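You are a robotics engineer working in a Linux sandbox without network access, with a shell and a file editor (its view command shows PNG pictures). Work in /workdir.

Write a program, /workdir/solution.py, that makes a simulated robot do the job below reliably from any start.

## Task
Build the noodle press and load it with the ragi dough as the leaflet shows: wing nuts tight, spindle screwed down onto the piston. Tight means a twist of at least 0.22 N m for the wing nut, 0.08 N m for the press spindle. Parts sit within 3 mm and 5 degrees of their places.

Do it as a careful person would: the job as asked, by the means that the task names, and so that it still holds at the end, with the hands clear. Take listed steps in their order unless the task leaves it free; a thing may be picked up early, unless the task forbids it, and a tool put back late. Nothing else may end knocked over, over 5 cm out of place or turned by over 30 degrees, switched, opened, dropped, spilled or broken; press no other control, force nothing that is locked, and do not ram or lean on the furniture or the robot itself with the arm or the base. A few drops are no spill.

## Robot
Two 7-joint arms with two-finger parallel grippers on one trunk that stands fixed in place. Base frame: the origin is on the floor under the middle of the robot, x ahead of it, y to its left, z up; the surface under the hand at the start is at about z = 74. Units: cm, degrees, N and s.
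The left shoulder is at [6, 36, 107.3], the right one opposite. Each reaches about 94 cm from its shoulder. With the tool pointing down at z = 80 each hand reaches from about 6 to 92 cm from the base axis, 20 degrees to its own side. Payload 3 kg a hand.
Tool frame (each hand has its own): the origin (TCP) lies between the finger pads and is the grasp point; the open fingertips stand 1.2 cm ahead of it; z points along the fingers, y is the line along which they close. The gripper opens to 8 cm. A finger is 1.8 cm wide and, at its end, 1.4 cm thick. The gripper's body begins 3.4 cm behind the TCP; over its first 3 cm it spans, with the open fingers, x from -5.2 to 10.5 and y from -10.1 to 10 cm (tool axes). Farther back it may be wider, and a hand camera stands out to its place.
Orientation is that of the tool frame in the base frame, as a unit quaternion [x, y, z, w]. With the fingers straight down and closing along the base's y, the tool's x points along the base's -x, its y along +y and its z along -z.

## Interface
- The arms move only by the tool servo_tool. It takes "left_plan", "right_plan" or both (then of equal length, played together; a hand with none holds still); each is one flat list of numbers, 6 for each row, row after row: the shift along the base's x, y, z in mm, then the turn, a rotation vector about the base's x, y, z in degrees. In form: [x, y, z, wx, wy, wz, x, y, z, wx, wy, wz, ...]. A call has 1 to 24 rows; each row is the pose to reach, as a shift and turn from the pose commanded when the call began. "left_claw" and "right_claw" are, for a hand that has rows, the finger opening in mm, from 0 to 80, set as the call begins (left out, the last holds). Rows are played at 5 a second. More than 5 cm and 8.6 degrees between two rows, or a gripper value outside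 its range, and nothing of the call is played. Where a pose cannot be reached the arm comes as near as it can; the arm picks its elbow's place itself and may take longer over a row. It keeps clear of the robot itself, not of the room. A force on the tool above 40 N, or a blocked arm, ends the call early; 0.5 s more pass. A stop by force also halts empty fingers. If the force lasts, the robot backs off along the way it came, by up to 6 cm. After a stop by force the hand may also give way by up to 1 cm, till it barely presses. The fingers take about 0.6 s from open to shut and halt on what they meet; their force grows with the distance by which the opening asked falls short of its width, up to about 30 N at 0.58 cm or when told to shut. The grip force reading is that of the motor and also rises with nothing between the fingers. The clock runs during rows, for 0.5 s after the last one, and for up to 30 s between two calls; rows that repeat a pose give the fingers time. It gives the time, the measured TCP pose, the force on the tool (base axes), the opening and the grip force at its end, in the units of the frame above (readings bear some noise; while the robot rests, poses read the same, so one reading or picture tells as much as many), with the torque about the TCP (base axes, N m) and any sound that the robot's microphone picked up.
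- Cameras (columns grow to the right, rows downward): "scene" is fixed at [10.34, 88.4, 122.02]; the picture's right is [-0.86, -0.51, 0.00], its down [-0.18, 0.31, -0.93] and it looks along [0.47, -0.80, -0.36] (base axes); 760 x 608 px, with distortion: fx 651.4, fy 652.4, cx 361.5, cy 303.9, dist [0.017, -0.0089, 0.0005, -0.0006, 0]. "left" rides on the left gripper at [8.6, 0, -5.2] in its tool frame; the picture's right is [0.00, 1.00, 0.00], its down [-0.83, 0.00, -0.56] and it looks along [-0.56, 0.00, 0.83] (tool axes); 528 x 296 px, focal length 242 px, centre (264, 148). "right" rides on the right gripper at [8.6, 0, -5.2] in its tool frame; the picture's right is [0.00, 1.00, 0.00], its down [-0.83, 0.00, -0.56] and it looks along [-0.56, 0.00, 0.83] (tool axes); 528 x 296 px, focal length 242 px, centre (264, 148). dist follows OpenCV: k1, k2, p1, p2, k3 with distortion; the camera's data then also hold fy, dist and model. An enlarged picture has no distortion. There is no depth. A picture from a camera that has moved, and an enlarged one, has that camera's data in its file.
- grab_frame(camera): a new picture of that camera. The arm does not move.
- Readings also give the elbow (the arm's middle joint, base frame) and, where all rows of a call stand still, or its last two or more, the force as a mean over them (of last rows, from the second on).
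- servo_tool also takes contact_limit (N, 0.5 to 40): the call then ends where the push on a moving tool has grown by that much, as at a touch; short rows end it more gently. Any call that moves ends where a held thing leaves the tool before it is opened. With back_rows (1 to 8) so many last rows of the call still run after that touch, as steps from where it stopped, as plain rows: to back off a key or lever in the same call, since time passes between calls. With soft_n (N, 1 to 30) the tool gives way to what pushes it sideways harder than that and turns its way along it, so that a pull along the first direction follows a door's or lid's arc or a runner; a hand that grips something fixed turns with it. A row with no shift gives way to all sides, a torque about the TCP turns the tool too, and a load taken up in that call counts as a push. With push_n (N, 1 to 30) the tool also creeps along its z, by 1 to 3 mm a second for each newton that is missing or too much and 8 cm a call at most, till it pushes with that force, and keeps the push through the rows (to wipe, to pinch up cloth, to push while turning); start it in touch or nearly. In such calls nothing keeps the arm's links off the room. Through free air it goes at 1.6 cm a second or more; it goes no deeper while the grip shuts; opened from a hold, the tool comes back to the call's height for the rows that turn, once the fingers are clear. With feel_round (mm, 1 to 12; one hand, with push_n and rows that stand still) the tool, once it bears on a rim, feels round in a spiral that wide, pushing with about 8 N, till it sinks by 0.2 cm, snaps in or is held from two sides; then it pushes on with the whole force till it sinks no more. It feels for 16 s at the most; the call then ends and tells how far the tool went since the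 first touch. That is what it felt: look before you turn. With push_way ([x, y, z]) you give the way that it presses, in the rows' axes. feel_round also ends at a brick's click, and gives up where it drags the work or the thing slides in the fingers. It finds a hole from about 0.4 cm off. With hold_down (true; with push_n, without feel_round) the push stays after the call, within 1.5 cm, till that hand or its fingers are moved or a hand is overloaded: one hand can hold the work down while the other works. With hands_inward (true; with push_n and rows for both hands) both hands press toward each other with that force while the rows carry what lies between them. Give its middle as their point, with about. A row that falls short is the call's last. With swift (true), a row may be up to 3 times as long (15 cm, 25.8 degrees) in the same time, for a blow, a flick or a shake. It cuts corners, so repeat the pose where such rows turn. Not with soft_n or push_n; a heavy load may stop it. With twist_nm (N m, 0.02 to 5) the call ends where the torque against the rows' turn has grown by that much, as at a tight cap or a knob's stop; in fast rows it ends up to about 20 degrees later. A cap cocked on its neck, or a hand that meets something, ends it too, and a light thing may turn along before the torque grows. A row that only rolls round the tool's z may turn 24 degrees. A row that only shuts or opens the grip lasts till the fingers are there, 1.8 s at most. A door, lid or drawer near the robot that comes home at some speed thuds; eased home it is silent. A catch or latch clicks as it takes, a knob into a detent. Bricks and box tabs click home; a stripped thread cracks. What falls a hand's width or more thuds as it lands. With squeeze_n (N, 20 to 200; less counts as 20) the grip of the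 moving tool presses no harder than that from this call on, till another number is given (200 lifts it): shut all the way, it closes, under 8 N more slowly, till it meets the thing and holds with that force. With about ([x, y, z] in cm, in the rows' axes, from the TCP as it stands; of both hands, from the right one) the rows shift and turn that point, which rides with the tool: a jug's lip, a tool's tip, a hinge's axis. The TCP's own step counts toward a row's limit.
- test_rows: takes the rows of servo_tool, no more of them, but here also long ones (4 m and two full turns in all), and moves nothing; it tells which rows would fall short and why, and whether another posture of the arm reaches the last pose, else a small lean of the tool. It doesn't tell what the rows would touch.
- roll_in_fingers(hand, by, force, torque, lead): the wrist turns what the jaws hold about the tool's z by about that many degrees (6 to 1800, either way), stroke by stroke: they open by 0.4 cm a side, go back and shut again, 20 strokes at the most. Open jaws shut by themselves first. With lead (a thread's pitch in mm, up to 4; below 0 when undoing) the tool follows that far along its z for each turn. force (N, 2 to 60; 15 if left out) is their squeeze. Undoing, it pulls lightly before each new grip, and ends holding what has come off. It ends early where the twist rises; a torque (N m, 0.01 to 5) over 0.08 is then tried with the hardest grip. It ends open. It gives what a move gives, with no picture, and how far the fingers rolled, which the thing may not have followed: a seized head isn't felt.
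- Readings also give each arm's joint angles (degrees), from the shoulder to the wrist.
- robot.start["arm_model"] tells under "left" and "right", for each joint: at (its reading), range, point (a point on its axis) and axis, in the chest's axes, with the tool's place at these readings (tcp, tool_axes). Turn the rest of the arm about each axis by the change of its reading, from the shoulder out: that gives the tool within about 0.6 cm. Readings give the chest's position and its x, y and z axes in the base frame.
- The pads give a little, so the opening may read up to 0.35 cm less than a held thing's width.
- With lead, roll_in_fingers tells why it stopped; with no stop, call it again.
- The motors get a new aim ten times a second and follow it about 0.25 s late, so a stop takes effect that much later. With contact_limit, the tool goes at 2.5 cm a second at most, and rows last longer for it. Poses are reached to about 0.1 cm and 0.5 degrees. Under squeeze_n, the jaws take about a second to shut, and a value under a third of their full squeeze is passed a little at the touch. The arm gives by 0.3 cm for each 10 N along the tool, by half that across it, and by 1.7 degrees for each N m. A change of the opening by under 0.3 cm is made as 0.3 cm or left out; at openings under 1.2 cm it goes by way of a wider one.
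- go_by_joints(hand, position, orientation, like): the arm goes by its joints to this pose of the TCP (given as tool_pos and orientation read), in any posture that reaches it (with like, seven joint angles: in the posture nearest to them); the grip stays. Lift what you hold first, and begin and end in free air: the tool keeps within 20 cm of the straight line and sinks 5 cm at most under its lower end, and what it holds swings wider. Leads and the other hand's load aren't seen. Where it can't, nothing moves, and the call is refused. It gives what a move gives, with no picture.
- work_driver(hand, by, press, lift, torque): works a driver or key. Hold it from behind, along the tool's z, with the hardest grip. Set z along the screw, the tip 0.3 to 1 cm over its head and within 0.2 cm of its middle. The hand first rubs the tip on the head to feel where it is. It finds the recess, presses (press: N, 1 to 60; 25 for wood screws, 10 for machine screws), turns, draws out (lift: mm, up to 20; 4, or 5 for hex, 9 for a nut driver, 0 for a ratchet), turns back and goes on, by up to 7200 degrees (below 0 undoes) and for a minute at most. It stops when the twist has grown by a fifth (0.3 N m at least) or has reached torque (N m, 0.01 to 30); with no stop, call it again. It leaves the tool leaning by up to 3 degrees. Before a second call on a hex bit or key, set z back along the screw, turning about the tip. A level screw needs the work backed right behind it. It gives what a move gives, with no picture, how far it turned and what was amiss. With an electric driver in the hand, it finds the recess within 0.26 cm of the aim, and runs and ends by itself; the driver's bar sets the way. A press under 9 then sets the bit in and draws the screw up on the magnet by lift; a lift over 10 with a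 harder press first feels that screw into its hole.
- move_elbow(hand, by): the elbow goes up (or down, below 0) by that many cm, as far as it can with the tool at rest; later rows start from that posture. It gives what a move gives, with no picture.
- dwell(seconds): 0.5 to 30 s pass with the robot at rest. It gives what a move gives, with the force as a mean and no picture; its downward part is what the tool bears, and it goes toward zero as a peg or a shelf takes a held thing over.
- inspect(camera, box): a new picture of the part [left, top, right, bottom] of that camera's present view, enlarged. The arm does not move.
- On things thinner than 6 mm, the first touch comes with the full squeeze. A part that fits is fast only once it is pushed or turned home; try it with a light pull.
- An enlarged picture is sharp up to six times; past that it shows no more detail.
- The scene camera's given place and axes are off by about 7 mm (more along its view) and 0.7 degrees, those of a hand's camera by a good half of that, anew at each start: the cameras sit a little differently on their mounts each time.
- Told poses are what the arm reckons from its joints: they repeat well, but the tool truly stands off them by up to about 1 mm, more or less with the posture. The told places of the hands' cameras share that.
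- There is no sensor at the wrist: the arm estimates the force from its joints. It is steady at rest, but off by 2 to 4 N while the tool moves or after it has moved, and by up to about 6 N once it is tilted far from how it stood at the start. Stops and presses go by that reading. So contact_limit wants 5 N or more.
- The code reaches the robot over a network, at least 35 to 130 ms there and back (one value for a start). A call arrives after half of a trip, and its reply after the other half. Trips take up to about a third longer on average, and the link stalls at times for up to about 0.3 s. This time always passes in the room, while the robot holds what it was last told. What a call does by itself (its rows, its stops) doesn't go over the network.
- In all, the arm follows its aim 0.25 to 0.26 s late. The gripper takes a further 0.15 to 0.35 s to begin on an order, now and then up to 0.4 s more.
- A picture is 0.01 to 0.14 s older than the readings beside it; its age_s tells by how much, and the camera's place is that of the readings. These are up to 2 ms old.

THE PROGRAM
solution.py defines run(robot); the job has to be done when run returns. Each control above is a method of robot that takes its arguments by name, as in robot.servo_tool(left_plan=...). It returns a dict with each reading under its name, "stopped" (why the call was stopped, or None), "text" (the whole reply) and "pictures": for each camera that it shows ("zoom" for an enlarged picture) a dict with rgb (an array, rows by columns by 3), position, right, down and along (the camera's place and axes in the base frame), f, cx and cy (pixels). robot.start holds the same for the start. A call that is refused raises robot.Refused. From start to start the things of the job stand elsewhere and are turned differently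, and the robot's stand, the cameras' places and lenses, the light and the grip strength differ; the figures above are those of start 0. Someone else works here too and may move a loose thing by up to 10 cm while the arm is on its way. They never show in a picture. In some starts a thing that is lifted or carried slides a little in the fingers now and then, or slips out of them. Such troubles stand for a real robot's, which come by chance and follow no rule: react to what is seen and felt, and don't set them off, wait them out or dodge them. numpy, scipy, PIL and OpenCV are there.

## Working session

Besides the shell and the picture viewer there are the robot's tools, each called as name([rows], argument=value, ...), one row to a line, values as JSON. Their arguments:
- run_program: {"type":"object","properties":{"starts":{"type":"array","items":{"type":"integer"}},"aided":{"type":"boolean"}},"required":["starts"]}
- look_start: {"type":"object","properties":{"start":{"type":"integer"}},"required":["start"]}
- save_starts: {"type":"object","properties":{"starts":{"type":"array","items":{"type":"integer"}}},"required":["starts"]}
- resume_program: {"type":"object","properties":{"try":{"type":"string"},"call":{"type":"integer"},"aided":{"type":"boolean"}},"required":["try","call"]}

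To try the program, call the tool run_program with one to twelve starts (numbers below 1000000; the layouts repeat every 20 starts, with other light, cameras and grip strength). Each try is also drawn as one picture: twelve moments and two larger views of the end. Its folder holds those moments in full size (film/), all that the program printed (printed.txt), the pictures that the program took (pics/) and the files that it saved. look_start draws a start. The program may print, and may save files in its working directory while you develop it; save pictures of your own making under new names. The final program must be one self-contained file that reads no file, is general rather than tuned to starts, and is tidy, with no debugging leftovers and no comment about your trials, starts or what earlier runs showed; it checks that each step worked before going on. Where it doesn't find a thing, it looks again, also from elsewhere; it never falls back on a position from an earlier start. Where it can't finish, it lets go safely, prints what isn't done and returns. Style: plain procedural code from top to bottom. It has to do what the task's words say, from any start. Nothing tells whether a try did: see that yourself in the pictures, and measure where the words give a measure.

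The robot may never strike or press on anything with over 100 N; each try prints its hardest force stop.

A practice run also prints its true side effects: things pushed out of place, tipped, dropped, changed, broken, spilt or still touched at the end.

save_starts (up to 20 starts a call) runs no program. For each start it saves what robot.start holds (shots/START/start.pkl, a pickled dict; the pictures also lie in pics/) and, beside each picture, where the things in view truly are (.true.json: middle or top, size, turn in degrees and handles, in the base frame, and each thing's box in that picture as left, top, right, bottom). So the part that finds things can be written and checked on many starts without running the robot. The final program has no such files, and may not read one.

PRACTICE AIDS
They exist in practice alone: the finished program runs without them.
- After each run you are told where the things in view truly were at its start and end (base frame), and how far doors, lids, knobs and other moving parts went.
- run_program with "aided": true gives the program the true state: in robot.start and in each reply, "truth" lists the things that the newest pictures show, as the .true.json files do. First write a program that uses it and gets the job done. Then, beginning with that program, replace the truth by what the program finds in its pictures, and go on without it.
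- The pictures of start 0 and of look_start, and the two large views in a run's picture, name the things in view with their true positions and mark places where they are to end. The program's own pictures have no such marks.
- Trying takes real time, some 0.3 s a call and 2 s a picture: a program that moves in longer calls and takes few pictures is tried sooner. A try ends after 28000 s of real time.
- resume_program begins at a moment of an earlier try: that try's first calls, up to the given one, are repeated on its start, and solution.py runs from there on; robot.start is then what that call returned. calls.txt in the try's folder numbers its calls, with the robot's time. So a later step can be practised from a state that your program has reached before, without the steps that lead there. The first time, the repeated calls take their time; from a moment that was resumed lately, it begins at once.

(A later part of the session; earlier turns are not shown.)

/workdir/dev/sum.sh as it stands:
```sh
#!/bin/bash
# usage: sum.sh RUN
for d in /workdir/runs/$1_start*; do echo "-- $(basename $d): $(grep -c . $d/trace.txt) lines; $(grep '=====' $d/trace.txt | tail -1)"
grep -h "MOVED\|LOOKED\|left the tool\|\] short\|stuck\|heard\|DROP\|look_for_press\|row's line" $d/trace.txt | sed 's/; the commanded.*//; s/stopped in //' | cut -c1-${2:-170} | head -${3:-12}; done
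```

run_program(starts=[26,30,31,34,38,21,22,24,27,23], aided=true)

```text
start 26: the program ran to its end; ended at 2128 s after 1412 calls; force stops 0; side effects: none; picture: runs/047_start26/film.png
truly, at the start (base frame, cm): press base middle [46.5, 19.6, 82.0], turned -90.0 degrees; steel noodle dish middle [35.2, 35.6, 75.2], turned -86.0 degrees; barrel cradle middle [52.3, 43.5, 75.8], turned -82.0 degrees; head plate middle [49.9, 64.7, 75.0], turned 69.0 degrees; press barrel middle [46.3, 1.0, 77.0], turned 97.0 degrees; noodle die middle [57.8, -3.0, 74.6], turned -134.0 degrees; ragi dough middle [32.5, 3.0, 75.9], turned -96.0 degrees; brass piston middle [73.7, -1.5, 75.6], turned 6.0 degrees; black press leg middle [47.5, -8.5, 76.7], turned 54.0 degrees; steel press sleeve middle [51.6, 32.9, 77.1], turned 8.0 degrees; black press leg middle [64.2, 9.2, 76.7], turned 175.0 degrees; steel press sleeve middle [30.9, -14.9, 77.1], turned 100.0 degrees; black press leg middle [29.4, -7.8, 76.7], turned -158.0 degrees; steel press sleeve middle [63.5, 4.3, 77.1], turned -37.0 degrees; wing nut middle [50.9, -21.8, 74.9], turned 174.0 degrees; wing nut middle [39.9, -9.3, 74.9], turned -133.0 degrees
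truly, at the end (base frame, cm): press base middle [46.7, 20.0, 82.0], turned -87.0 degrees; steel noodle dish middle [46.7, 20.0, 77.0], turned -127.0 degrees; barrel cradle middle [48.4, 20.1, 81.7], turned -87.0 degrees; head plate middle [45.8, 21.5, 89.3], turned 33.0 degrees; press barrel middle [46.7, 19.9, 83.9], turned 115.0 degrees; brass piston middle [46.8, 19.9, 86.1], turned -18.0 degrees; black press leg middle [43.0, 25.8, 78.5], turned 96.0 degrees; steel press sleeve middle [43.6, 14.0, 85.2], turned 65.0 degrees; black press leg middle [43.6, 14.0, 78.5], turned 101.0 degrees; steel press sleeve middle [53.5, 20.4, 85.2], turned 153.0 degrees; black press leg middle [53.5, 20.4, 78.5], turned -104.0 degrees; steel press sleeve middle [43.0, 25.7, 85.2], turned -27.0 degrees; wing nut middle [53.5, 20.4, 90.2], turned 3.0 degrees; wing nut middle [39.9, -9.3, 74.9], turned -133.0 degrees; wing nut middle [32.5, 13.0, 74.9], turned 105.0 degrees; press spindle middle [32.7, 48.4, 79.0], turned -33.0 degrees
Not done: wing nut, wing nut, wing nut, spindle

start 30: the program ran to its end; ended at 1508 s after 1022 calls; force stops 0; side effects: none; picture: runs/047_start30/film.png
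truly, at the start (base frame, cm): press base middle [61.1, 4.9, 82.0], turned -90.0 degrees; steel noodle dish middle [42.3, 16.1, 75.2], turned 77.0 degrees; barrel cradle middle [65.2, 24.0, 75.8], turned -98.0 degrees; head plate middle [65.6, 43.1, 75.0], turned -21.0 degrees; press barrel middle [64.7, -21.0, 77.0], turned 64.0 degrees; noodle die middle [47.4, -5.0, 74.6], turned 99.0 degrees; ragi dough middle [44.0, -20.4, 75.9], turned -93.0 degrees; brass piston middle [53.2, -16.7, 75.6], turned -126.0 degrees; black press leg middle [70.1, -12.7, 76.7], turned 179.0 degrees; steel press sleeve middle [73.4, 6.5, 77.1], turned 31.0 degrees; black press leg middle [55.7, -10.6, 76.7], turned 175.0 degrees; steel press sleeve middle [64.4, -13.9, 77.1], turned 137.0 degrees; black press leg middle [45.7, 2.2, 76.7], turned -86.0 degrees; steel press sleeve middle [51.8, -28.4, 77.1], turned 138.0 degrees; wing nut middle [78.9, -26.8, 74.9], turned -58.0 degrees; wing nut middle [58.1, -33.8, 74.9], turned 60.0 degrees
truly, at the end (base frame, cm): press base middle [61.1, 4.9, 82.0], turned -90.0 degrees; steel noodle dish middle [61.1, 4.8, 77.0], turned 106.0 degrees; barrel cradle middle [62.8, 4.9, 81.7], turned -90.0 degrees; head plate middle [62.8, 4.9, 89.3], turned -90.0 degrees; press barrel middle [61.0, 4.9, 83.9], turned 80.0 degrees; brass piston middle [61.0, 4.8, 86.1], turned -113.0 degrees; black press leg middle [57.7, 10.8, 78.5], turned -162.0 degrees; steel press sleeve middle [57.7, -1.0, 85.2], turned 29.0 degrees; black press leg middle [57.7, -1.0, 78.5], turned 175.0 degrees; steel press sleeve middle [57.7, 10.8, 85.2], turned 164.0 degrees; black press leg middle [67.9, 4.9, 78.5], turned -66.0 degrees; steel press sleeve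 middle [68.0, 4.9, 85.2], turned 164.0 degrees; wing nut middle [57.7, 10.8, 90.2], turned -28.0 degrees; wing nut middle [67.9, 4.9, 90.1], turned 159.0 degrees; wing nut middle [57.7, -1.0, 90.2], turned -36.0 degrees; press spindle middle [61.1, 4.9, 92.1], turned 46.0 degrees
The press is built and loaded.

start 31: the program ran to its end; ended at 1578 s after 1097 calls; force stops 0; side effects: none; picture: runs/047_start31/film.png
truly, at the start (base frame, cm): press base middle [63.0, 25.0, 82.0], turned -90.0 degrees; steel noodle dish middle [44.9, 20.7, 75.2], turned 39.0 degrees; barrel cradle middle [72.2, 43.9, 75.8], turned -99.0 degrees; head plate middle [74.3, 61.3, 75.0], turned 4.0 degrees; press barrel middle [62.9, -18.5, 77.0], turned -113.0 degrees; noodle die middle [60.0, -6.4, 74.6], turned 125.0 degrees; ragi dough middle [49.1, 4.4, 75.9], turned -96.0 degrees; brass piston middle [52.1, -4.8, 75.6], turned -78.0 degrees; black press leg middle [76.2, 21.2, 76.7], turned 104.0 degrees; steel press sleeve middle [47.2, -11.3, 77.1], turned -72.0 degrees; black press leg middle [64.8, 11.6, 76.7], turned -20.0 degrees; steel press sleeve middle [84.0, 1.1, 77.1], turned 145.0 degrees; black press leg middle [77.9, 14.8, 76.7], turned -84.0 degrees; steel press sleeve middle [73.5, -4.9, 77.1], turned -53.0 degrees; wing nut middle [81.3, 26.7, 74.9], turned -137.0 degrees; wing nut middle [70.2, 6.3, 74.9], turned -129.0 degrees
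truly, at the end (base frame, cm): press base middle [63.0, 25.0, 82.0], turned -90.0 degrees; steel noodle dish middle [62.9, 25.0, 77.0], turned -20.0 degrees; barrel cradle middle [64.7, 25.1, 81.7], turned -90.0 degrees; head plate middle [62.1, 26.5, 89.3], turned 29.0 degrees; press barrel middle [63.0, 25.2, 83.9], turned -56.0 degrees; brass piston middle [63.0, 25.2, 86.1], turned -18.0 degrees; black press leg middle [59.6, 31.0, 78.5], turned 97.0 degrees; steel press sleeve middle [69.8, 25.0, 85.2], turned -34.0 degrees; black press leg middle [69.8, 25.0, 78.5], turned -16.0 degrees; steel press sleeve middle [59.6, 31.0, 85.2], turned 154.0 degrees; black press leg middle [59.5, 19.2, 78.5], turned -78.0 degrees; steel press sleeve middle [59.5, 19.2, 85.2], turned -36.0 degrees; wing nut middle [59.5, 19.2, 90.2], turned -179.0 degrees; wing nut middle [69.8, 25.0, 90.1], turned -177.0 degrees; wing nut middle [59.6, 31.0, 90.1], turned -173.0 degrees; press spindle middle [62.9, 25.1, 92.1], turned 65.0 degrees
The press is built and loaded.

start 34: the program ran to its end; ended at 1647 s after 1094 calls; force stops 1, the hardest at 40 N; side effects: none; picture: runs/047_start34/film.png
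truly, at the start (base frame, cm): press base middle [59.3, 1.4, 82.0], turned -90.0 degrees; steel noodle dish middle [47.5, 19.8, 75.2], turned 10.0 degrees; barrel cradle middle [64.4, 23.3, 75.8], turned -59.0 degrees; head plate middle [64.3, 44.1, 75.0], turned -109.0 degrees; press barrel middle [70.3, -29.8, 77.0], turned -66.0 degrees; noodle die middle [49.8, -34.1, 74.6], turned 171.0 degrees; ragi dough middle [45.1, -15.3, 75.9], turned -95.0 degrees; brass piston middle [44.6, -6.1, 75.6], turned -113.0 degrees; black press leg middle [38.4, 12.7, 76.7], turned -126.0 degrees; steel press sleeve middle [64.7, -15.9, 77.1], turned -107.0 degrees; black press leg middle [48.1, -27.8, 76.7], turned -91.0 degrees; steel press sleeve middle [55.7, -16.6, 77.1], turned -15.0 degrees; black press leg middle [47.3, -23.0, 76.7], turned -134.0 degrees; steel press sleeve middle [54.1, -25.7, 77.1], turned 48.0 degrees; wing nut middle [36.3, -3.8, 74.9], turned 96.0 degrees; wing nut middle [71.5, 4.2, 74.9], turned -110.0 degrees
truly, at the end (base frame, cm): press base middle [59.3, 1.4, 82.0], turned -91.0 degrees; steel noodle dish middle [59.4, 1.4, 77.0], turned 57.0 degrees; barrel cradle middle [61.0, 1.4, 81.7], turned -91.0 degrees; head plate middle [58.5, 0.0, 89.3], turned 150.0 degrees; press barrel middle [59.3, 1.4, 83.9], turned -7.0 degrees; brass piston middle [59.3, 1.4, 86.1], turned -130.0 degrees; black press leg middle [55.9, -4.5, 78.5], turned -147.0 degrees; steel press sleeve middle [56.1, 7.3, 85.2], turned -86.0 degrees; black press leg middle [66.1, 1.4, 78.5], turned -136.0 degrees; steel press sleeve middle [55.9, -4.4, 85.2], turned -21.0 degrees; black press leg middle [56.0, 7.3, 78.5], turned -112.0 degrees; steel press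 sleeve middle [66.1, 1.3, 85.2], turned 64.0 degrees; wing nut middle [66.1, 1.3, 90.2], turned 164.0 degrees; wing nut middle [56.0, 7.3, 90.1], turned 156.0 degrees; wing nut middle [55.9, -4.4, 90.1], turned 129.0 degrees; press spindle middle [59.3, 1.4, 92.1], turned 43.0 degrees
The press is built and loaded.

start 38: the program ran to its end; ended at 1690 s after 1159 calls; force stops 0; side effects: none; picture: runs/047_start38/film.png
truly, at the start (base frame, cm): press base middle [48.7, 8.5, 82.0], turned -90.0 degrees; steel noodle dish middle [43.1, 30.1, 75.2], turned -84.0 degrees; barrel cradle middle [59.3, 29.5, 75.8], turned -93.0 degrees; head plate middle [76.8, 50.6, 75.0], turned -27.0 degrees; press barrel middle [56.5, -20.6, 77.0], turned 14.0 degrees; noodle die middle [62.6, -0.9, 74.6], turned 79.0 degrees; ragi dough middle [44.3, -6.7, 75.9], turned -83.0 degrees; brass piston middle [48.3, -17.1, 75.6], turned -180.0 degrees; black press leg middle [36.4, 5.5, 76.7], turned 124.0 degrees; steel press sleeve middle [66.5, 16.9, 77.1], turned 32.0 degrees; black press leg middle [35.8, -6.0, 76.7], turned -2.0 degrees; steel press sleeve middle [67.7, -11.1, 77.1], turned -168.0 degrees; black press leg middle [31.0, -3.0, 76.7], turned -23.0 degrees; steel press sleeve middle [56.0, -3.6, 77.1], turned -8.0 degrees; wing nut middle [35.3, 17.5, 74.9], turned 3.0 degrees; wing nut middle [78.6, -16.7, 74.9], turned -127.0 degrees
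truly, at the end (base frame, cm): press base middle [48.6, 8.5, 82.0], turned -91.0 degrees; steel noodle dish middle [48.6, 8.5, 77.0], turned 167.0 degrees; barrel cradle middle [50.3, 8.6, 81.7], turned -91.0 degrees; head plate middle [50.3, 8.5, 89.3], turned -90.0 degrees; press barrel middle [48.7, 8.6, 83.9], turned 28.0 degrees; brass piston middle [48.6, 8.5, 86.1], turned -164.0 degrees; black press leg middle [45.2, 2.7, 78.5], turned 140.0 degrees; steel press sleeve middle [45.3, 14.5, 85.2], turned 10.0 degrees; black press leg middle [45.3, 14.5, 78.5], turned 18.0 degrees; steel press sleeve middle [55.4, 8.4, 85.2], turned -136.0 degrees; black press leg middle [55.5, 8.5, 78.5], turned 7.0 degrees; steel press sleeve middle [45.1, 2.7, 85.2], turned -49.0 degrees; wing nut middle [45.1, 2.7, 90.1], turned 151.0 degrees; wing nut middle [45.3, 14.5, 90.1], turned 168.0 degrees; wing nut middle [55.4, 8.4, 90.2], turned -25.0 degrees; press spindle middle [48.6, 8.5, 92.1], turned 43.0 degrees
The press is built and loaded.

start 21: the program ran to its end; ended at 1583 s after 1020 calls; force stops 0; side effects: none; picture: runs/047_start21/film.png
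truly, at the start (base frame, cm): press base middle [58.3, 9.6, 82.0], turned -90.0 degrees; steel noodle dish middle [39.7, 9.7, 75.2], turned 136.0 degrees; barrel cradle middle [68.1, 28.3, 75.8], turned -99.0 degrees; head plate middle [79.6, 46.1, 75.0], turned 2.0 degrees; press barrel middle [67.4, -18.2, 77.0], turned -121.0 degrees; noodle die middle [56.3, -32.1, 74.6], turned -39.0 degrees; ragi dough middle [43.3, -10.4, 75.9], turned -70.0 degrees; brass piston middle [42.2, -24.2, 75.6], turned -169.0 degrees; black press leg middle [37.1, -0.3, 76.7], turned 18.0 degrees; steel press sleeve middle [74.9, -11.2, 77.1], turned -157.0 degrees; black press leg middle [63.9, -25.6, 76.7], turned -169.0 degrees; steel press sleeve middle [58.5, -13.2, 77.1], turned -2.0 degrees; black press leg middle [67.9, -10.2, 76.7], turned 82.0 degrees; steel press sleeve middle [70.2, 8.4, 77.1], turned 103.0 degrees; wing nut middle [47.2, 25.8, 74.9], turned -103.0 degrees; wing nut middle [75.6, -20.1, 74.9], turned -21.0 degrees
truly, at the end (base frame, cm): press base middle [58.3, 9.6, 82.0], turned -90.0 degrees; steel noodle dish middle [58.3, 9.6, 77.0], turned 167.0 degrees; barrel cradle middle [60.1, 9.7, 81.7], turned -90.0 degrees; head plate middle [57.5, 11.1, 89.3], turned 29.0 degrees; press barrel middle [58.4, 9.7, 83.9], turned -75.0 degrees; brass piston middle [58.5, 9.7, 86.1], turned -135.0 degrees; black press leg middle [54.9, 3.7, 78.5], turned 36.0 degrees; steel press sleeve middle [55.0, 15.5, 85.2], turned -128.0 degrees; black press leg middle [65.1, 9.6, 78.5], turned -149.0 degrees; steel press sleeve middle [65.1, 9.6, 85.2], turned 24.0 degrees; black press leg middle [54.9, 15.5, 78.5], turned 79.0 degrees; steel press sleeve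 middle [54.9, 3.8, 85.2], turned 112.0 degrees; wing nut middle [54.9, 3.7, 90.1], turned 139.0 degrees; wing nut middle [65.1, 9.6, 90.1], turned -15.0 degrees; wing nut middle [54.9, 15.5, 90.1], turned -14.0 degrees; press spindle middle [58.3, 9.6, 92.1], turned 48.0 degrees
The press is built and loaded.

start 22: the program ran to its end; ended at 1561 s after 1043 calls; force stops 1, the hardest at 40 N; side effects: none; picture: runs/047_start22/film.png
truly, at the start (base frame, cm): press base middle [52.3, 19.9, 82.0], turned -90.0 degrees; steel noodle dish middle [32.3, 31.4, 75.2], turned 77.0 degrees; barrel cradle middle [56.8, 39.6, 75.8], turned -76.0 degrees; head plate middle [61.9, 59.7, 75.0], turned -46.0 degrees; press barrel middle [72.2, -12.4, 77.0], turned 3.0 degrees; noodle die middle [55.3, 2.3, 74.6], turned 144.0 degrees; ragi dough middle [31.4, 7.3, 75.9], turned -82.0 degrees; brass piston middle [44.5, 1.1, 75.6], turned -48.0 degrees; black press leg middle [56.5, -13.3, 76.7], turned -85.0 degrees; steel press sleeve middle [32.2, 22.1, 77.1], turned -171.0 degrees; black press leg middle [58.5, -4.1, 76.7], turned -168.0 degrees; steel press sleeve middle [37.1, -10.8, 77.1], turned -25.0 degrees; black press leg middle [49.8, -16.3, 76.7], turned -94.0 degrees; steel press sleeve middle [40.3, -6.3, 77.1], turned 86.0 degrees; wing nut middle [44.4, 33.7, 74.9], turned 49.0 degrees; wing nut middle [42.1, -15.9, 74.9], turned 41.0 degrees
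truly, at the end (base frame, cm): press base middle [52.3, 19.8, 82.0], turned -90.0 degrees; steel noodle dish middle [52.3, 19.8, 77.0], turned -40.0 degrees; barrel cradle middle [54.0, 19.8, 81.7], turned -90.0 degrees; head plate middle [54.0, 19.8, 89.3], turned -90.0 degrees; press barrel middle [52.4, 19.9, 83.9], turned 31.0 degrees; brass piston middle [52.4, 19.9, 86.1], turned 0.0 degrees; black press leg middle [48.9, 25.6, 78.5], turned -58.0 degrees; steel press sleeve middle [48.9, 13.9, 85.2], turned -175.0 degrees; black press leg middle [48.8, 13.9, 78.5], turned -174.0 degrees; steel press sleeve middle [59.1, 19.7, 85.2], turned 48.0 degrees; black press leg middle [59.1, 19.7, 78.5], turned -60.0 degrees; steel press sleeve middle [48.9, 25.7, 85.2], turned 114.0 degrees; wing nut middle [48.9, 13.9, 90.1], turned -38.0 degrees; wing nut middle [59.1, 19.7, 90.1], turned 167.0 degrees; wing nut middle [48.9, 25.7, 90.1], turned -179.0 degrees; press spindle middle [52.3, 19.8, 92.1], turned 56.0 degrees
The press is built and loaded.

start 24: the program ran to its end; ended at 1758 s after 1140 calls; force stops 0; side effects: none; picture: runs/047_start24/film.png
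truly, at the start (base frame, cm): press base middle [48.0, 25.0, 82.0], turned -90.0 degrees; steel noodle dish middle [31.1, 40.6, 75.2], turned 25.0 degrees; barrel cradle middle [54.8, 43.6, 75.8], turned -84.0 degrees; head plate middle [58.4, 61.8, 75.0], turned -173.0 degrees; press barrel middle [58.3, -0.7, 77.0], turned -36.0 degrees; noodle die middle [29.7, -4.9, 74.6], turned -76.0 degrees; ragi dough middle [31.7, 6.4, 75.9], turned -91.0 degrees; brass piston middle [32.3, 24.2, 75.6], turned 50.0 degrees; black press leg middle [51.3, -17.0, 76.7], turned -45.0 degrees; steel press sleeve middle [48.3, 3.3, 77.1], turned -16.0 degrees; black press leg middle [43.2, -2.1, 76.7], turned 57.0 degrees; steel press sleeve middle [40.6, 8.3, 77.1], turned -57.0 degrees; black press leg middle [55.9, -12.6, 76.7], turned -178.0 degrees; steel press sleeve middle [37.3, -16.4, 77.1], turned 48.0 degrees; wing nut middle [52.1, 10.9, 74.9], turned -21.0 degrees; wing nut middle [49.1, -4.7, 74.9], turned -67.0 degrees
truly, at the end (base frame, cm): press base middle [48.0, 24.9, 82.0], turned -90.0 degrees; steel noodle dish middle [48.1, 24.8, 77.0], turned -6.0 degrees; barrel cradle middle [47.1, 26.3, 81.7], turned 30.0 degrees; head plate middle [47.0, 23.4, 89.3], turned 150.0 degrees; press barrel middle [48.0, 24.8, 83.9], turned -3.0 degrees; brass piston middle [48.1, 24.9, 86.1], turned 53.0 degrees; black press leg middle [54.7, 24.9, 78.5], turned 28.0 degrees; steel press sleeve middle [44.6, 30.7, 85.2], turned 16.0 degrees; black press leg middle [44.6, 19.0, 78.5], turned 71.0 degrees; steel press sleeve middle [44.6, 19.0, 85.2], turned -48.0 degrees; black press leg middle [44.5, 30.7, 78.5], turned -152.0 degrees; steel press sleeve middle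 [54.8, 24.9, 85.2], turned 94.0 degrees; wing nut middle [44.6, 19.0, 90.1], turned -28.0 degrees; wing nut middle [44.5, 30.7, 90.2], turned -158.0 degrees; wing nut middle [54.8, 24.9, 90.2], turned -168.0 degrees; press spindle middle [47.9, 24.9, 92.1], turned -120.0 degrees
The press is built and loaded.

start 27: the program ran to its end; ended at 1841 s after 1255 calls; force stops 0; side effects: none; picture: runs/047_start27/film.png
truly, at the start (base frame, cm): press base middle [65.6, 15.7, 82.0], turned -91.0 degrees; steel noodle dish middle [47.3, 29.6, 75.2], turned 160.0 degrees; barrel cradle middle [72.5, 33.6, 75.8], turned -89.0 degrees; head plate middle [80.0, 53.3, 75.0], turned -100.0 degrees; press barrel middle [72.1, -12.6, 77.0], turned -139.0 degrees; noodle die middle [52.1, -22.8, 74.6], turned 100.0 degrees; ragi dough middle [49.8, -2.7, 75.9], turned -77.0 degrees; brass piston middle [69.8, -0.5, 75.6], turned -20.0 degrees; black press leg middle [43.2, 6.9, 76.7], turned -44.0 degrees; steel press sleeve middle [79.3, 13.8, 77.1], turned 37.0 degrees; black press leg middle [61.8, -24.6, 76.7], turned -165.0 degrees; steel press sleeve middle [78.9, -21.9, 77.1], turned -62.0 degrees; black press leg middle [61.6, -3.4, 76.7], turned 56.0 degrees; steel press sleeve middle [79.7, 3.2, 77.1], turned -42.0 degrees; wing nut middle [51.7, 18.8, 74.9], turned 47.0 degrees; wing nut middle [58.8, -10.2, 74.9], turned 175.0 degrees
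truly, at the end (base frame, cm): press base middle [65.5, 15.8, 82.0], turned -91.0 degrees; steel noodle dish middle [65.4, 15.7, 77.0], turned 142.0 degrees; barrel cradle middle [67.2, 15.7, 81.7], turned -91.0 degrees; head plate middle [67.3, 15.7, 89.3], turned -91.0 degrees; press barrel middle [65.6, 15.8, 83.9], turned -66.0 degrees; brass piston middle [65.5, 15.8, 86.1], turned -17.0 degrees; black press leg middle [72.4, 15.6, 78.5], turned -17.0 degrees; steel press sleeve middle [72.4, 15.6, 85.2], turned -10.0 degrees; black press leg middle [62.1, 9.9, 78.5], turned -135.0 degrees; steel press sleeve middle [62.3, 21.8, 85.2], turned -16.0 degrees; black press leg middle [62.3, 21.7, 78.5], turned 71.0 degrees; steel press sleeve middle [62.1, 9.9, 85.2], turned -42.0 degrees; wing nut middle [62.0, 9.9, 90.2], turned -8.0 degrees; wing nut middle [72.3, 15.6, 90.2], turned 177.0 degrees; wing nut middle [62.3, 21.7, 90.1], turned -1.0 degrees; press spindle middle [65.6, 15.8, 92.1], turned -123.0 degrees
The press is built and loaded.

start 23: the program ran to its end; ended at 1690 s after 1104 calls; force stops 0; side effects: none; picture: runs/047_start23/film.png
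truly, at the start (base frame, cm): press base middle [46.2, 8.8, 82.0], turned -89.0 degrees; steel noodle dish middle [39.6, 24.8, 75.2], turned 8.0 degrees; barrel cradle middle [56.0, 31.5, 75.8], turned -80.0 degrees; head plate middle [68.0, 50.1, 75.0], turned 26.0 degrees; press barrel middle [34.8, -20.7, 77.0], turned -18.0 degrees; noodle die middle [43.3, -8.6, 74.6], turned -71.0 degrees; ragi dough middle [33.5, -10.0, 75.9], turned -90.0 degrees; brass piston middle [68.0, -25.6, 75.6], turned -158.0 degrees; black press leg middle [61.3, -6.8, 76.7], turned -98.0 degrees; steel press sleeve middle [27.3, 1.5, 77.1], turned -88.0 degrees; black press leg middle [68.0, -12.7, 76.7], turned 173.0 degrees; steel press sleeve middle [42.3, -27.8, 77.1], turned 29.0 degrees; black press leg middle [31.6, 1.9, 76.7], turned -22.0 degrees; steel press sleeve middle [55.6, -7.6, 77.1], turned -71.0 degrees; wing nut middle [63.8, 4.0, 74.9], turned -67.0 degrees; wing nut middle [33.4, -2.6, 74.9], turned -10.0 degrees
truly, at the end (base frame, cm): press base middle [46.2, 8.9, 82.0], turned -89.0 degrees; steel noodle dish middle [46.2, 8.9, 77.0], turned 25.0 degrees; barrel cradle middle [47.9, 9.0, 81.7], turned -89.0 degrees; head plate middle [45.3, 10.3, 89.3], turned 31.0 degrees; press barrel middle [46.1, 8.9, 83.9], turned 11.0 degrees; brass piston middle [46.2, 8.9, 86.1], turned -125.0 degrees; black press leg middle [42.6, 14.7, 78.5], turned -82.0 degrees; steel press sleeve middle [52.9, 9.0, 85.2], turned -100.0 degrees; black press leg middle [53.0, 9.0, 78.5], turned -158.0 degrees; steel press sleeve middle [42.9, 3.0, 85.2], turned 58.0 degrees; black press leg middle [42.9, 2.9, 78.5], turned -6.0 degrees; steel press sleeve middle [42.7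, 14.7, 85.2], turned -55.0 degrees; wing nut middle [42.6, 14.7, 90.1], turned -22.0 degrees; wing nut middle [42.9, 2.9, 90.1], turned -36.0 degrees; wing nut middle [53.0, 9.0, 90.2], turned -4.0 degrees; press spindle middle [46.1, 8.9, 92.1], turned 41.0 degrees
The press is built and loaded.
```

```bash
cd /workdir; dev/sum.sh 047 150 8; tail -60 runs/047_start26/trace.txt | cut -c1-190
```

```text
-- 047_start21: 390 lines; [1018 1579] ===== 17 end
[232 353] stuck -1.16 p [59.29 12.82 90.19] rv [ -0.23  -0.11 -16.21] F [-2.8, 1.3, 7.8] Tz -0.07 gap 1.21 32.6
[317 470] STOP row 3 (left hand): the held thing left the tool
[421 600] stuck -1.13 p [55.   15.47 94.32] rv [-0.35 -0.35 44.41] F [-2.3, -1.0, 7.8] Tz 0.17 gap 1.74 32.3
[453 652] stuck -1.04 p [54.93  3.75 94.44] rv [ -0.12   0.7  -30.38] F [-1.1, 0.7, 10.3] Tz -0.01 gap 1.71 31.2
-- 047_start22: 408 lines; [1039 1556] ===== 17 end
[167 264] stuck -1.17 p [59.14 19.82 93.8 ] rv [  0.11   0.46 -15.4 ] F [-2.4, 0.5, 8.5] Tz -0.08 gap 2.24 39.9
[196 307] stuck -1.16 p [49.07 25.57 93.8 ] rv [  1.15  -0.57 -15.4 ] F [-0.2, 0.7, -0.1] Tz -0.13 gap 2.21 40.6
[224 348] stuck -1.16 p [49.   13.83 93.82] rv [ -0.46  -0.35 -30.49] F [-1.3, 0.7, 9.1] Tz -0.15 gap 2.21 39.8
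[334 490] STOP row 1 (left hand): the held thing left the tool
-- 047_start23: 402 lines; [1102 1685] ===== 17 end
[317 460] STOP row 1 (right hand): the held thing left the tool
[375 532] STOP row 14 (right hand): the held thing left the tool
[392 556] LOOKED sleeve True near [50.85 -5.28 74.08] est [47.45 -8.38 77.15] 0 [([27.3, 1.5, 77.1], 0), ([47.4, -8.4, 77.1], 0), ([55.6, -7.6, 77.1],
[676 986] STOP row 3 (right hand): the held thing left the tool
[760 1106] LOOKED wing nut True near [57.18 -8.43 74.89] est [57.37 -8.52 75.06] 3 [([57.3, -8.5, 75.1], 0), ([33.4, -2.6, 74.9], 90)]
-- 047_start24: 482 lines; [1138 1754] ===== 17 end
[180 279] stuck -1.18 p [44.65 30.73 93.86] rv [  0.34  -0.46 -14.82] F [-0.1, 1.7, 2.4] Tz 0.14 gap 2.23 25.4
[307 452] STOP row 3 (left hand): the held thing left the tool
[393 553] stuck -1.16 p [54.65 25.05 94.35] rv [ -0.11  -0.57 -15.17] F [-3.6, 1.4, 10.4] Tz 0.03 gap 1.7 25.2
[422 595] stuck -0.09 p [44.48 30.76 95.39] rv [  0.11  -0.34 -14.7 ] F [-0.7, 0.9, -0.9] Tz 0.07 gap 1.73 25.4
[480 681] stuck -0.14 p [48.   25.02 91.94] rv [  0.34  -1.15 -13.78] F [-0.9, 1.7, -1.9] Tz 0.02 gap 3.38 25.1
[502 715] STOP row 6 (left hand): the held thing left the tool
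[519 740] LOOKED wing nut True near [36.68 -5.21 74.89] est [39.94 -6.4  74.8 ] 58 [([52.1, 10.9, 74.9], 90), ([49.1, -4.7, 74.9], 90)]
[849 1264] STOP row 8 (right hand): the held thing left the tool
-- 047_start26: 448 lines; [480 680] ===== 13 wing nut
[190 292] stuck -0.02 p [43.32 25.64 95.01] rv [ -0.23   0.11 -14.95] F [0.1, -0.8, 0.4] Tz 0.05 gap 2.16 45.2
[194 303] stuck -1.15 p [43.27 25.55 93.88] rv [ -0.46   0.11 -14.95] F [-0.3, -0.5, 1.2] Tz 0.05 gap 2.16 44.8
[423 600] stuck -1.13 p [43.16 25.43 94.36] rv [ -0.23   0.11 -15.06] F [1.6, 0.4, 1.8] Tz 0.11 gap 1.76 45.2
[644 939] LOOKED wing nut True near [53.42 19.56 89.14] est [53.52 19.88 90.23] 4 [([53.4, 19.9, 90.2], 0), ([39.9, -9.3, 74.9], 90)]
[655 962] STOP row 3 (left hand): the held thing left the tool
[763 1131] LOOKED wing nut True near [53.6  19.96 89.13] est [53.43 19.94 90.12] 1 [([53.4, 19.9, 90.2], 0), ([39.9, -9.3, 74.9], 90)]
[778 1165] STOP row 3 (left hand): the held thing left the tool
[792 1184] LOOKED wing nut True near [53.57 19.97 89.02] est [53.52 19.97 90.22] 1 [([53.4, 20.0, 90.2], 0), ([39.9, -9.3, 74.9], 90)]
-- 047_start27: 508 lines; [1252 1837] ===== 17 end
[154 231] stuck -1.11 p [72.42 15.61 93.9 ] rv [ -0.11   0.   -15.98] F [-1.7, 0.1, 7.7] Tz 0.13 gap 2.18 24.6
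[332 459] STOP row 3 (left hand): the held thing left the tool
[494 664] stuck -1.12 p [62.17  9.87 94.33] rv [ 0.12 -0.12 44.41] F [-0.6, -0.6, 6.0] Tz -0.1 gap 1.76 24.2
[525 709] stuck -1.27 p [65.58 15.65 90.91] rv [ 0.81  0.46 16.91] F [-2.7, -2.0, 2.3] Tz 0.07 gap 3.22 24.1
[719 1009] LOOKED wing nut True near [46.4   9.57 74.  ] est [45.51 18.47 75.13] 0 [([51.7, 18.8, 74.9], 90), ([72.4, 15.7, 90.2], 0)]
[906 1271] look_for_press  -0.01   0.08  -0.00 rv [-0.24 -0.14 -5.02] 0.45
[918 1290] LOOKED wing nut True near [51.68 27.14 74.48] est [50.61 27.38 74.86] 90 [([50.6, 27.3, 74.9], 90), ([72.4, 15.7, 90.2], 0)]
[1032 1485] look_for_press  -0.14  -0.02   0.02 rv [0.01 0.02 0.95] 0.43
-- 047_start30: 386 lines; [1020 1504] ===== 17 end
[180 270] stuck -1.26 p [57.76 10.69 93.88] rv [ 0.71 -0.24 45.03] F [-1.0, -0.5, 4.0] Tz 0.11 gap 2.23 30.1
[232 338] stuck -1.20 p [62.79  7.72 90.1 ] rv [  0.35   0.12 -31.58] F [0.9, 0.3, 3.7] Tz 0.03 gap 1.27 30.4
[316 442] STOP row 1 (left hand): the held thing left the tool
[387 523] stuck -1.26 p [67.9   4.79 94.3 ] rv [ 0.23 -0.12 29.55] F [-1.1, 0.2, 4.8] Tz -0.1 gap 1.76 29.8
-- 047_start31: 433 lines; [1095 1574] ===== 17 end
[161 233] STOP row 7 (left hand): the held thing left the tool
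[176 252] LOOKED leg True near [49.51 27.67 74.02] est [49.37 23.04 76.78] 0 [([76.2, 21.2, 76.7], 0), ([69.8, 25.0, 78.5], 0), ([49.4, 22.9, 76.7], 0
[265 365] STOP row 3 (right hand): the held thing left the tool
[279 383] LOOKED barrel True near [ 62.9  -18.64  73.97] est [ 62.76 -18.93  77.01] 0 [([62.7, -18.9, 77.0], 0)]
[368 491] STOP row 3 (left hand): the held thing left the tool
[453 584] stuck -1.18 p [69.77 25.12 94.21] rv [  0.    -0.57 -15.17] F [-1.3, 0.6, 9.0] Tz -0.05 gap 1.76 38.3
[862 1210] MOVED wing nut [76.6 35.1 74.8] 90 was [array([81.3, 26.7, 74.9]), array([70.2,  6.3, 74.9]), array([70.2,  6.3, 77.9])]
[872 1224] LOOKED wing nut True near [77.04 34.64 74.89] est [76.52 35.22 74.94] 90 [([76.6, 35.1, 74.9], 90), ([69.8, 25.1, 90.2], 0)]
-- 047_start34: 424 lines; [1092 1643] ===== 17 end
[158 248] stuck -1.15 p [66.16  1.29 93.84] rv [-0.23 -0.58 29.8 ] F [0.9, -1.4, 4.7] Tz 0.01 gap 2.25 38.3
[318 458] STOP row 3 (left hand): the held thing left the tool
[394 547] stuck -1.14 p [66.22  1.33 94.34] rv [-0.23  0.   29.43] F [-0.3, 0.4, 7.3] Tz 0.14 gap 1.7 38.0
[422 587] stuck -1.16 p [56.05  7.31 94.35] rv [-0.35 -0.23 44.52] F [0.9, 0.9, 7.3] Tz 0.1 gap 1.77 38.3
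[450 624] stuck -1.15 p [56.   -4.37 94.31] rv [ 0.35 -0.12 29.91] F [-0.3, 0.1, 7.8] Tz 0.13 gap 1.77 38.3
[482 673] stuck -1.18 p [59.27  1.35 90.91] rv [  1.32  -0.12 -60.67] F [-1.1, 1.3, 4.4] Tz -0.13 gap 3.3 38.3
-- 047_start38: 434 lines; [1157 1685] ===== 17 end
[258 375] STOP row 9 (right hand): the held thing left the tool
[273 394] LOOKED barrel True near [60.32 -7.69 74.03] est [ 59.14 -10.99  77.01] 0 [([59.1, -11.0, 77.0], 0)]
[348 486] STOP row 1 (right hand): the held thing left the tool
[404 548] STOP row 3 (right hand): the held thing left the tool
[418 565] LOOKED sleeve True near [ 67.69 -11.06  73.99] est [ 67.66 -11.04  77.1 ] 0 [([66.5, 16.9, 77.1], 0), ([67.7, -11.0, 77.1], 0), ([56.0, -3.6
[510 690] STOP row 3 (left hand): the held thing left the tool
[521 704] LOOKED head plate True near [76.77 50.69 73.92] est [76.77 50.66 74.95] 0 [([76.7, 50.5, 75.0], 0)]
[898 1264] MOVED wing nut [46.3 22.1 74.9] 90 was [array([35.3, 17.5, 74.9]), array([ 78.6, -16.7,  74.9]), array([ 78.6, -16.6,  77.9])]
[966 1472] spot find_leaning wing nut [53.57 20.23 90.22] lean 1 0.77
[966 1472] spot find_leaning wing nut [48.15 24.64 81.52] lean 67 0.39
[966 1472] spot find_leaning wing nut [46.24 14.11 81.99] lean 80 0.35
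[966 1472] LOOKED wing nut True near [53.59 20.2  89.15] est [53.57 20.23 90.22] 1 [([53.5, 20.2, 90.2], 0), ([39.9, -9.3, 74.9], 90)]
[971 1489] sight wing nut   0.02  -0.05   0.09 rv [-0.02  0.02  0.93] 0.79
[973 1492] sight wing nut   0.07   0.02   0.07 rv [ 0.   -0.01 -0.75] 0.75
[975 1496] gripped p [53.65 20.26 90.68] rv [-0.34 -0.46  1.83] F [1.1, -0.3, 0.4] Tz 0.15 gap 1.66 44.7
[976 1496] held wing nut   0.00   0.05   0.03 rv [-0.3  -0.47 -0.76] 0.90 gap 1.66 TRUE err [ 0.11 -0.06  0.  ] in tool [ 0.16 -0.05  0.48] tilt 0/1.1
[977 1497] STOP stopped in row 3 (left hand): the held thing left the tool; the commanded pose is now the measured o
[991 1516] spot find wing nut [43.96 29.48 75.04] lean 0 0.14
[991 1516] spot find wing nut [66.16 29.94 75.07] lean 0 0.12
[991 1516] spot find wing nut [58.36 18.31 75.09] lean 0 0.07
[991 1516] spot find_leaning wing nut [53.54 20.81 90.36] lean 78 0.30
[991 1516] spot find_leaning wing nut [47.93 24.78 81.59] lean 84 0.28
[991 1516] spot find_leaning wing nut [39.9  19.99 88.9 ] lean 65 0.24
[1051 1594] spot find wing nut [23.75 10.05 74.87] lean 90 0.29
[1051 1594] spot find wing nut [67.56 49.17 74.82] lean 90 0.23
[1051 1594] spot find wing nut [19.81  8.29 74.89] lean 90 0.18
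[1063 1624] spot find wing nut [32.5  14.69 75.05] lean 0 0.24
[1063 1624] spot find wing nut [46.25 29.5  75.06] lean 0 0.21
[1063 1624] spot find wing nut [59.85 20.39 75.1 ] lean 0 0.08
[1063 1624] spot find_leaning wing nut [53.53 20.35 90.26] lean 3 0.57
[1063 1624] spot find_leaning wing nut [35.44  3.92 75.06] lean 69 0.30
[1063 1624] spot find_leaning wing nut [45.3  26.7  83.49] lean 22 0.22
[1123 1702] spot find wing nut [68.32  8.58 74.89] lean 90 0.29
[1123 1702] spot find wing nut [67.31 48.98 74.81] lean 90 0.22
[1123 1702] spot find wing nut [59.61 24.74 75.09] lean 0 0.10
[1183 1781] spot find wing nut [23.72 19.69 74.82] lean 90 0.26
[1183 1781] spot find wing nut [68.44  8.33 74.85] lean 90 0.24
[1183 1781] spot find wing nut [18.65 18.98 75.08] lean 0 0.23
[1183 1781] LOOKED wing nut True near [53.58 20.38 89.12] est [53.53 20.35 90.26] 3 [([53.5, 20.4, 90.2], 0), ([39.9, -9.3, 74.9], 90)]
[1188 1799] sight wing nut   0.00  -0.05   0.07 rv [-0.01 -0.   -0.07] 0.51
[1200 1815] spot find wing nut [67.46 31.18 74.88] lean 90 0.18
[1200 1815] spot find wing nut [66.62 29.33 74.87] lean 90 0.15
[1200 1815] spot find wing nut [43.4  28.99 75.13] lean 0 0.14
[1200 1815] spot find_leaning wing nut [49.36 24.37 82.65] lean 12 0.32
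[1200 1815] spot find_leaning wing nut [47.91 24.87 81.65] lean 65 0.31
[1200 1815] spot find_leaning wing nut [53.86 21.34 90.69] lean 62 0.28
[1260 1893] spot find wing nut [19.25  7.74 74.85] lean 90 0.28
[1260 1893] spot find wing nut [84.28  9.37 75.09] lean 0 0.27
[1260 1893] spot find wing nut [23.73 10.   74.85] lean 90 0.27
[1272 1924] spot find wing nut [32.51 14.68 75.07] lean 0 0.22
[1272 1924] spot find wing nut [33.33  6.94 74.86] lean 90 0.14
[1272 1924] spot find wing nut [59.91 19.95 75.09] lean 0 0.08
[1272 1924] spot find_leaning wing nut [44.56 14.96 85.78] lean 12 0.28
[1272 1924] spot find_leaning wing nut [48.7  24.44 81.58] lean 11 0.27
[1272 1924] spot find_leaning wing nut [41.33 15.63 82.33] lean 88 0.24
[1332 2004] spot find wing nut [68.4   8.52 74.9 ] lean 90 0.26
[1332 2004] spot find wing nut [23.68 17.21 74.84] lean 90 0.26
[1332 2004] spot find wing nut [59.49 24.85 75.11] lean 0 0.13
[1392 2081] spot find wing nut [35.83  2.9  74.87] lean 90 0.31
[1392 2081] spot find wing nut [23.74 19.65 74.82] lean 90 0.28
[1392 2081] spot find wing nut [19.16 17.29 74.83] lean 90 0.26
[1404 2111] spot find wing nut [35.77  3.55 74.86] lean 90 0.25
[1404 2111] spot find wing nut [39.17 -8.04 74.88] lean 90 0.25
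[1404 2111] spot find wing nut [34.   12.65 74.9 ] lean 90 0.22
[1404 2111] spot find_leaning wing nut [41.13 15.89 89.15] lean 81 0.28
[1404 2111] spot find_leaning wing nut [43.21 14.7  91.1 ] lean 89 0.27
[1404 2111] spot find_leaning wing nut [40.77 17.03 88.11] lean 90 0.27
[1404 2111] LOOKED wing nut False near [53.59 20.36 89.17] est [53.53 20.35 90.26] 3 [([53.5, 20.4, 90.2], 0), ([39.9, -9.3, 74.9], 90)]
```

```bash
cd /workdir && awk -F'[][ ]' '$2>=480 && $2<=800' runs/047_start26/trace.txt | cut -c1-170 | grep -v "spot find" | head -120
```

```text
[480 680] seated head plate   0.05  -0.02  -0.08 rv [ 0.06  0.05 -0.03] 0.92
[480 680] saved s12 at call 480
[480 680] ===== 13 wing nut
[480 680] relay wing nut left cost -0.37 lean 18 tool 23>49 width 4.1 [ 50.88 -21.18  75.63] [ 51.38 -15.62  76.09]
[487 689] sight wing nut  -0.19   0.00  -0.19 rv [ 0.24 -0.3   3.6 ] 0.94
[489 692] sight wing nut   0.01   0.04   0.08 rv [ 0.35 -1.22  0.69] 0.95
[490 694] STOP stopped in row 7 (left hand): the force on the tool changed by as much as was asked; the commanded p
[492 697] gripped p [ 51.25 -21.33  75.76] rv [-22.83 -14.4  -93.92] F [-2.2, 1.0, 5.2] Tz 0.14 gap 4.0 45.0
[493 697] held wing nut   0.00   0.11  -0.05 rv [ 0.16 -1.46  0.53] 0.95 gap 4.0 TRUE err [ 0.04 -0.05 -0.02] in tool [-0.28 -0.01  1.06] tilt 91/87.7
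[495 698] held wing nut   0.00   0.03  -0.04 rv [0.87 0.28 0.51] 0.94 gap 4.0 TRUE err [ 0.1  -0.1   0.02] in tool [-0.21 -0.05  1.07] tilt 91/88.1
[495 698] way 4 4 5 5 5 5 5 5 5 5 5 5 5 5 5 5 5 5 5 5 5 5 5
[499 706] held wing nut   0.00  -0.01   0.04 rv [-0.34  0.44 -0.08] 0.92 gap 4.0 TRUE err [ 0.05 -0.01  0.09] in tool [-0.25  0.04  1.18] tilt 18/18.8
[501 710] STOP stopped in row 7 (left hand): the force on the tool changed by as much as was asked; the commanded p
[501 710] put 0.11 p [ 51.52 -15.5   76.22] rv [-19.25  45.89  42.62] F [-2.1, 1.0, 2.4] Tz 0.24 gap 4.0 44.9
[508 718] sight wing nut  -0.01   0.25   0.11 rv [-0.    0.    2.25] 0.89
[510 721] sight wing nut  -0.12   0.01   0.14 rv [ 0.   -0.01  0.12] 0.87
[512 725] gripped p [ 51.62 -15.43  75.51] rv [  0.    -0.12 -45.9 ] F [1.4, -0.4, -0.1] Tz 0.05 gap 1.66 44.6
[513 725] held wing nut   0.00   0.12  -0.01 rv [-1.95 -0.12  1.35] 0.62 gap 1.66 TRUE err [ 0.17 -0.07 -0.  ] in tool [ 0.11 -0.07  0.41] tilt 0/2.0
[515 726] held wing nut   0.00   0.02  -0.01 rv [ 2.03 -0.38 -1.28] 0.87 gap 1.66 TRUE err [ 0.12 -0.02  0.  ] in tool [ 0.06 -0.    0.4 ] tilt 0/0.5
[515 726] way 4 4 4 4 4 4 4 4 4 4 7 15 15 15 16 16 19 19 19 20 20
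[517 733] elbow [64.6, 5.5, -45.8, 136.0, 6.5, 40.4, 70.3] [15.09, 30.6, 138.2] [ 15.8   32.68 138.32]
[519 734] held wing nut   0.00   0.01   0.03 rv [ 1.15 -0.1  -0.44] 0.95 gap 1.66 TRUE err [0.12 0.05 0.04] in tool [0.06 0.07 0.47] tilt 0/1.3
[521 734] press  -0.05   0.06  -0.00 rv [-0.01  0.01 -0.11] 0.81
[522 736] err [0.09 0.13 0.35] [-0.    0.1   0.19]
[523 738] STOP stopped in row 7 (left hand): the force on the tool changed by as much as was asked; the commanded p
[524 739] touch -0.16 p [53.46 19.63 91.38] rv [ 0.84  1.19 55.95] F [-3.0, 1.3, 4.8] Tz 0.05 gap 1.66 45.2
[526 744] turned -0.23 p [53.42 19.53 91.31] rv [ -0.48   1.33 -64.01] F [0.3, -4.5, 0.2] Tz 0.05 gap 1.66 44.4
[527 748] turned -0.26 p [53.35 19.61 91.28] rv [  2.46  -0.53 175.74] F [-2.7, -1.8, -0.2] Tz 0.18 gap 1.66 45.2
[528 749] pull 0.00 p [53.35 19.61 91.28] rv [  2.46  -0.7  175.74] F [0.8, -3.3, -9.5] Tz 0.19 gap 1.66 45.5
[535 760] stroke left 0.60/0.64 j7 -138 p [53.36 19.6  91.23] rv [  -0.32   -0.16 -153.76] F [-0.4, -3.2, -0.7] Tz 0.07 gap 1.66 45.6
[541 771] stroke left 0.53/0.57 j7 -138 p [53.3  19.59 91.16] rv [  -0.32    0.16 -153.76] F [-4.2, -4.1, 1.3] Tz 0.06 gap 1.66 44.7
[547 782] stroke left 0.47/0.49 j7 -137 p [53.3  19.62 91.08] rv [  -0.47    0.16 -153.65] F [-3.3, -4.6, 0.6] Tz 0.17 gap 1.66 45.2
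[553 794] stroke left 0.41/0.39 j7 -137 p [53.34 19.67 90.98] rv [   0.16   -0.16 -154.23] F [0.2, -2.6, 0.8] Tz 0.01 gap 1.66 45.5
[559 805] stroke left 0.35/0.32 j7 -136 p [53.3  19.68 90.91] rv [  -0.      0.16 -153.76] F [-2.6, -2.9, 1.0] Tz -0.02 gap 1.66 44.9
[565 816] stroke left 0.28/0.29 j7 -136 p [53.37 19.72 90.88] rv [  -0.32   -0.   -153.65] F [-2.1, -4.5, -0.5] Tz -0.04 gap 1.66 45.1
[571 827] stroke left 0.22/0.21 j7 -136 p [53.37 19.72 90.8 ] rv [  -0.     -0.16 -153.76] F [-2.5, -3.2, 1.4] Tz 0.02 gap 1.66 44.8
[577 839] stroke left 0.16/0.20 j7 -136 p [53.35 19.77 90.79] rv [  -0.      0.16 -153.76] F [-3.5, -1.2, 1.7] Tz 0.1 gap 1.66 44.9
[583 852] stroke left 0.10/0.13 j7 -136 p [53.4  19.8  90.72] rv [  -0.16   -0.16 -153.51] F [-1.5, -1.6, 0.2] Tz 0.12 gap 1.66 44.9
[589 864] stroke left 0.03/0.08 j7 -136 p [53.41 19.84 90.67] rv [  -0.16    0.16 -153.76] F [-5.6, -4.6, 0.7] Tz 0.07 gap 1.66 45.1
[595 876] stroke left 0.00/0.02 j7 -134 p [53.4  19.83 90.61] rv [  -0.32   -0.   -153.29] F [-3.5, -6.6, 1.1] Tz 0.19 gap 1.66 44.8
[601 887] STOP stopped in row 7 (left hand): the torque grew by the amount asked; the commanded pose is now the mea
[601 887] stroke left 0.02/0.02 j7 -8 p [53.53 19.87 90.61] rv [ -0.23  -0.12 -25.41] F [1.0, 0.4, 2.0] Tz -0.22 gap 1.66 44.9
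[604 891] tighten [-0.11, -0.08, -0.12] wanted 0.42 yaw 39
[608 895] tighten [0.19, 0.18, 0.1] wanted 0.42 yaw 36
[612 899] tighten [0.41, 0.47, 0.29] wanted 0.42 yaw 34
[616 903] tighten [0.35, 0.44, 0.22] wanted 0.42 yaw 31
[620 907] tighten [0.62, 0.52, 0.52] wanted 0.42 yaw 29
[623 910] seated wing nut  -0.09   0.00   0.01 rv [ 0.07 -0.22 -1.41] 0.19
[626 914] seated wing nut   0.04   0.10  -0.00 rv [ 0.37  0.03 -1.12] 0.35
[629 918] seated wing nut  -0.04  -0.06   0.02 rv [ 0.03 -0.01 -1.13] 0.31
[632 923] seated wing nut  -0.05   0.01  -0.01 rv [-0.11 -0.04 -0.47] 0.27
[644 939] LOOKED wing nut True near [53.42 19.56 89.14] est [53.52 19.88 90.23] 4 [([53.4, 19.9, 90.2], 0), ([39.9, -9.3, 74.9], 90)]
[649 954] sight wing nut   0.00  -0.05   0.05 rv [0.14 0.16 3.2 ] 0.70
[651 957] sight wing nut   0.03   0.01   0.05 rv [0.03 0.04 0.51] 0.66
[653 961] gripped p [53.59 19.92 90.71] rv [-2.64  2.87 -1.38] F [0.5, -0.9, 0.3] Tz 0.09 gap 1.66 44.8
[654 961] held wing nut   0.00  -0.00   0.06 rv [-1.42 -2.36 -1.85] 0.78 gap 1.66 TRUE err [ 0.19 -0.   -0.01] in tool [ 0.16 -0.    0.52] tilt 0/1.1
[655 962] STOP stopped in row 3 (left hand): the held thing left the tool; the commanded pose is now the measured o
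[735 1085] REFUSED swing right  28.04 -59.99 110.97 rv [ -31.12 -177.17    0.18]  25.34  18.28 111.00 rv [162.23 -77.99   0.  ] it found no way there; nothing moved
[736 1092]    > servo_tool right hand out of reach, approached as far as the arm can: row 19 (row 19: the arm would meet the other arm; short by 1.0 cm and 2.0 degrees)
[737 1094]    > servo_tool right hand out of reach, approached as far as the arm can: row 3 (row 3: the arm would meet the other arm; short by 3.3 cm and 3.0 degrees)
[737 1094] elbow [163.2, -12.3, -89.9, 117.3, -15.0, 64.4, -42.7] [14.8, -30.01, 138.21] [  8.93 -28.12 138.9 ]
[738 1095]    > servo_tool right hand out of reach, approached as far as the arm can: row 1 (row 1: the arm would meet the other arm; short by 2.3 cm and 2.0 degrees)
[740 1096] REFUSED swing right  25.51  15.32 109.00 rv [157.68 -85.84   1.98]   9.10  21.54 111.00 rv [  44.53 -174.4    -0.  ] it found no way there; nothing moved
[741 1097]    > servo_tool right hand out of reach, approached as far as the arm can: row 2 (row 2: the arm would meet the other arm; short by 1.4 cm and 7.0 degrees)
[742 1098]    > servo_tool right hand out of reach, approached as far as the arm can: row 2 (row 2: the arm would meet the other arm; short by 1.5 cm and 7.0 degrees)
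[742 1098] elbow [163.3, -17.9, -86.2, 114.9, -20.3, 68.5, -30.5] [17.21, -30.8, 137.49] [  8.64 -28.37 138.99]
[743 1099]    > servo_tool right hand out of reach, approached as far as the arm can: row 1 (row 1: the arm would meet the other arm; short by 1.5 cm and 7.0 degrees)
[745 1100] REFUSED swing right  24.28  15.69 109.17 rv [152.01 -95.3    1.79]  15.74  12.53 111.00 rv [ 114.07 -139.24   -0.  ] it found no way there; nothing moved
[746 1102]    > servo_tool right hand out of reach, approached as far as the arm can: row 5 (row 5: the arm would meet the other arm; short by 2.0 cm and 8.0 degrees)
[747 1103]    > servo_tool right hand out of reach, approached as far as the arm can: row 2 (row 2: the arm would meet the other arm; short by 3.5 cm and 3.0 degrees)
[747 1103] elbow [147.5, -21.7, -64.2, 122.8, -21.0, 68.4, 7.2] [17.0, -34.21, 138.0] [  6.79 -32.63 139.82]
[748 1104]    > servo_tool right hand out of reach, approached as far as the arm can: row 1 (row 1: the arm would meet the other arm; short by 2.8 cm and 2.0 degrees)
[763 1131] LOOKED wing nut True near [53.6  19.96 89.13] est [53.43 19.94 90.12] 1 [([53.4, 19.9, 90.2], 0), ([39.9, -9.3, 74.9], 90)]
[772 1157] sight wing nut   0.16   0.02   0.05 rv [ 0.01 -0.    0.68] 0.82
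[774 1160] sight wing nut  -0.11  -0.04   0.11 rv [-0.01 -0.02 -0.27] 0.78
[776 1164] gripped p [53.68 19.91 90.6 ] rv [ 0.57 -0.46  1.03] F [-0.1, -1.0, 0.0] Tz 0.05 gap 1.66 45.3
[777 1164] held wing nut   0.00   0.05  -0.03 rv [-0.37 -0.93 -0.4 ] 0.87 gap 1.66 TRUE err [ 0.23 -0.03 -0.05] in tool [ 0.28 -0.01  0.4 ] tilt 0/1.8
[778 1165] STOP stopped in row 3 (left hand): the held thing left the tool; the commanded pose is now the measured o
[792 1184] LOOKED wing nut True near [53.57 19.97 89.02] est [53.52 19.97 90.22] 1 [([53.4, 20.0, 90.2], 0), ([39.9, -9.3, 74.9], 90)]
[797 1201] sight wing nut   0.03  -0.03   0.10 rv [-0.01  0.01  0.72] 0.77
[799 1203] sight wing nut   0.12   0.01   0.12 rv [ 0.03  0.   -1.1 ] 0.80
```

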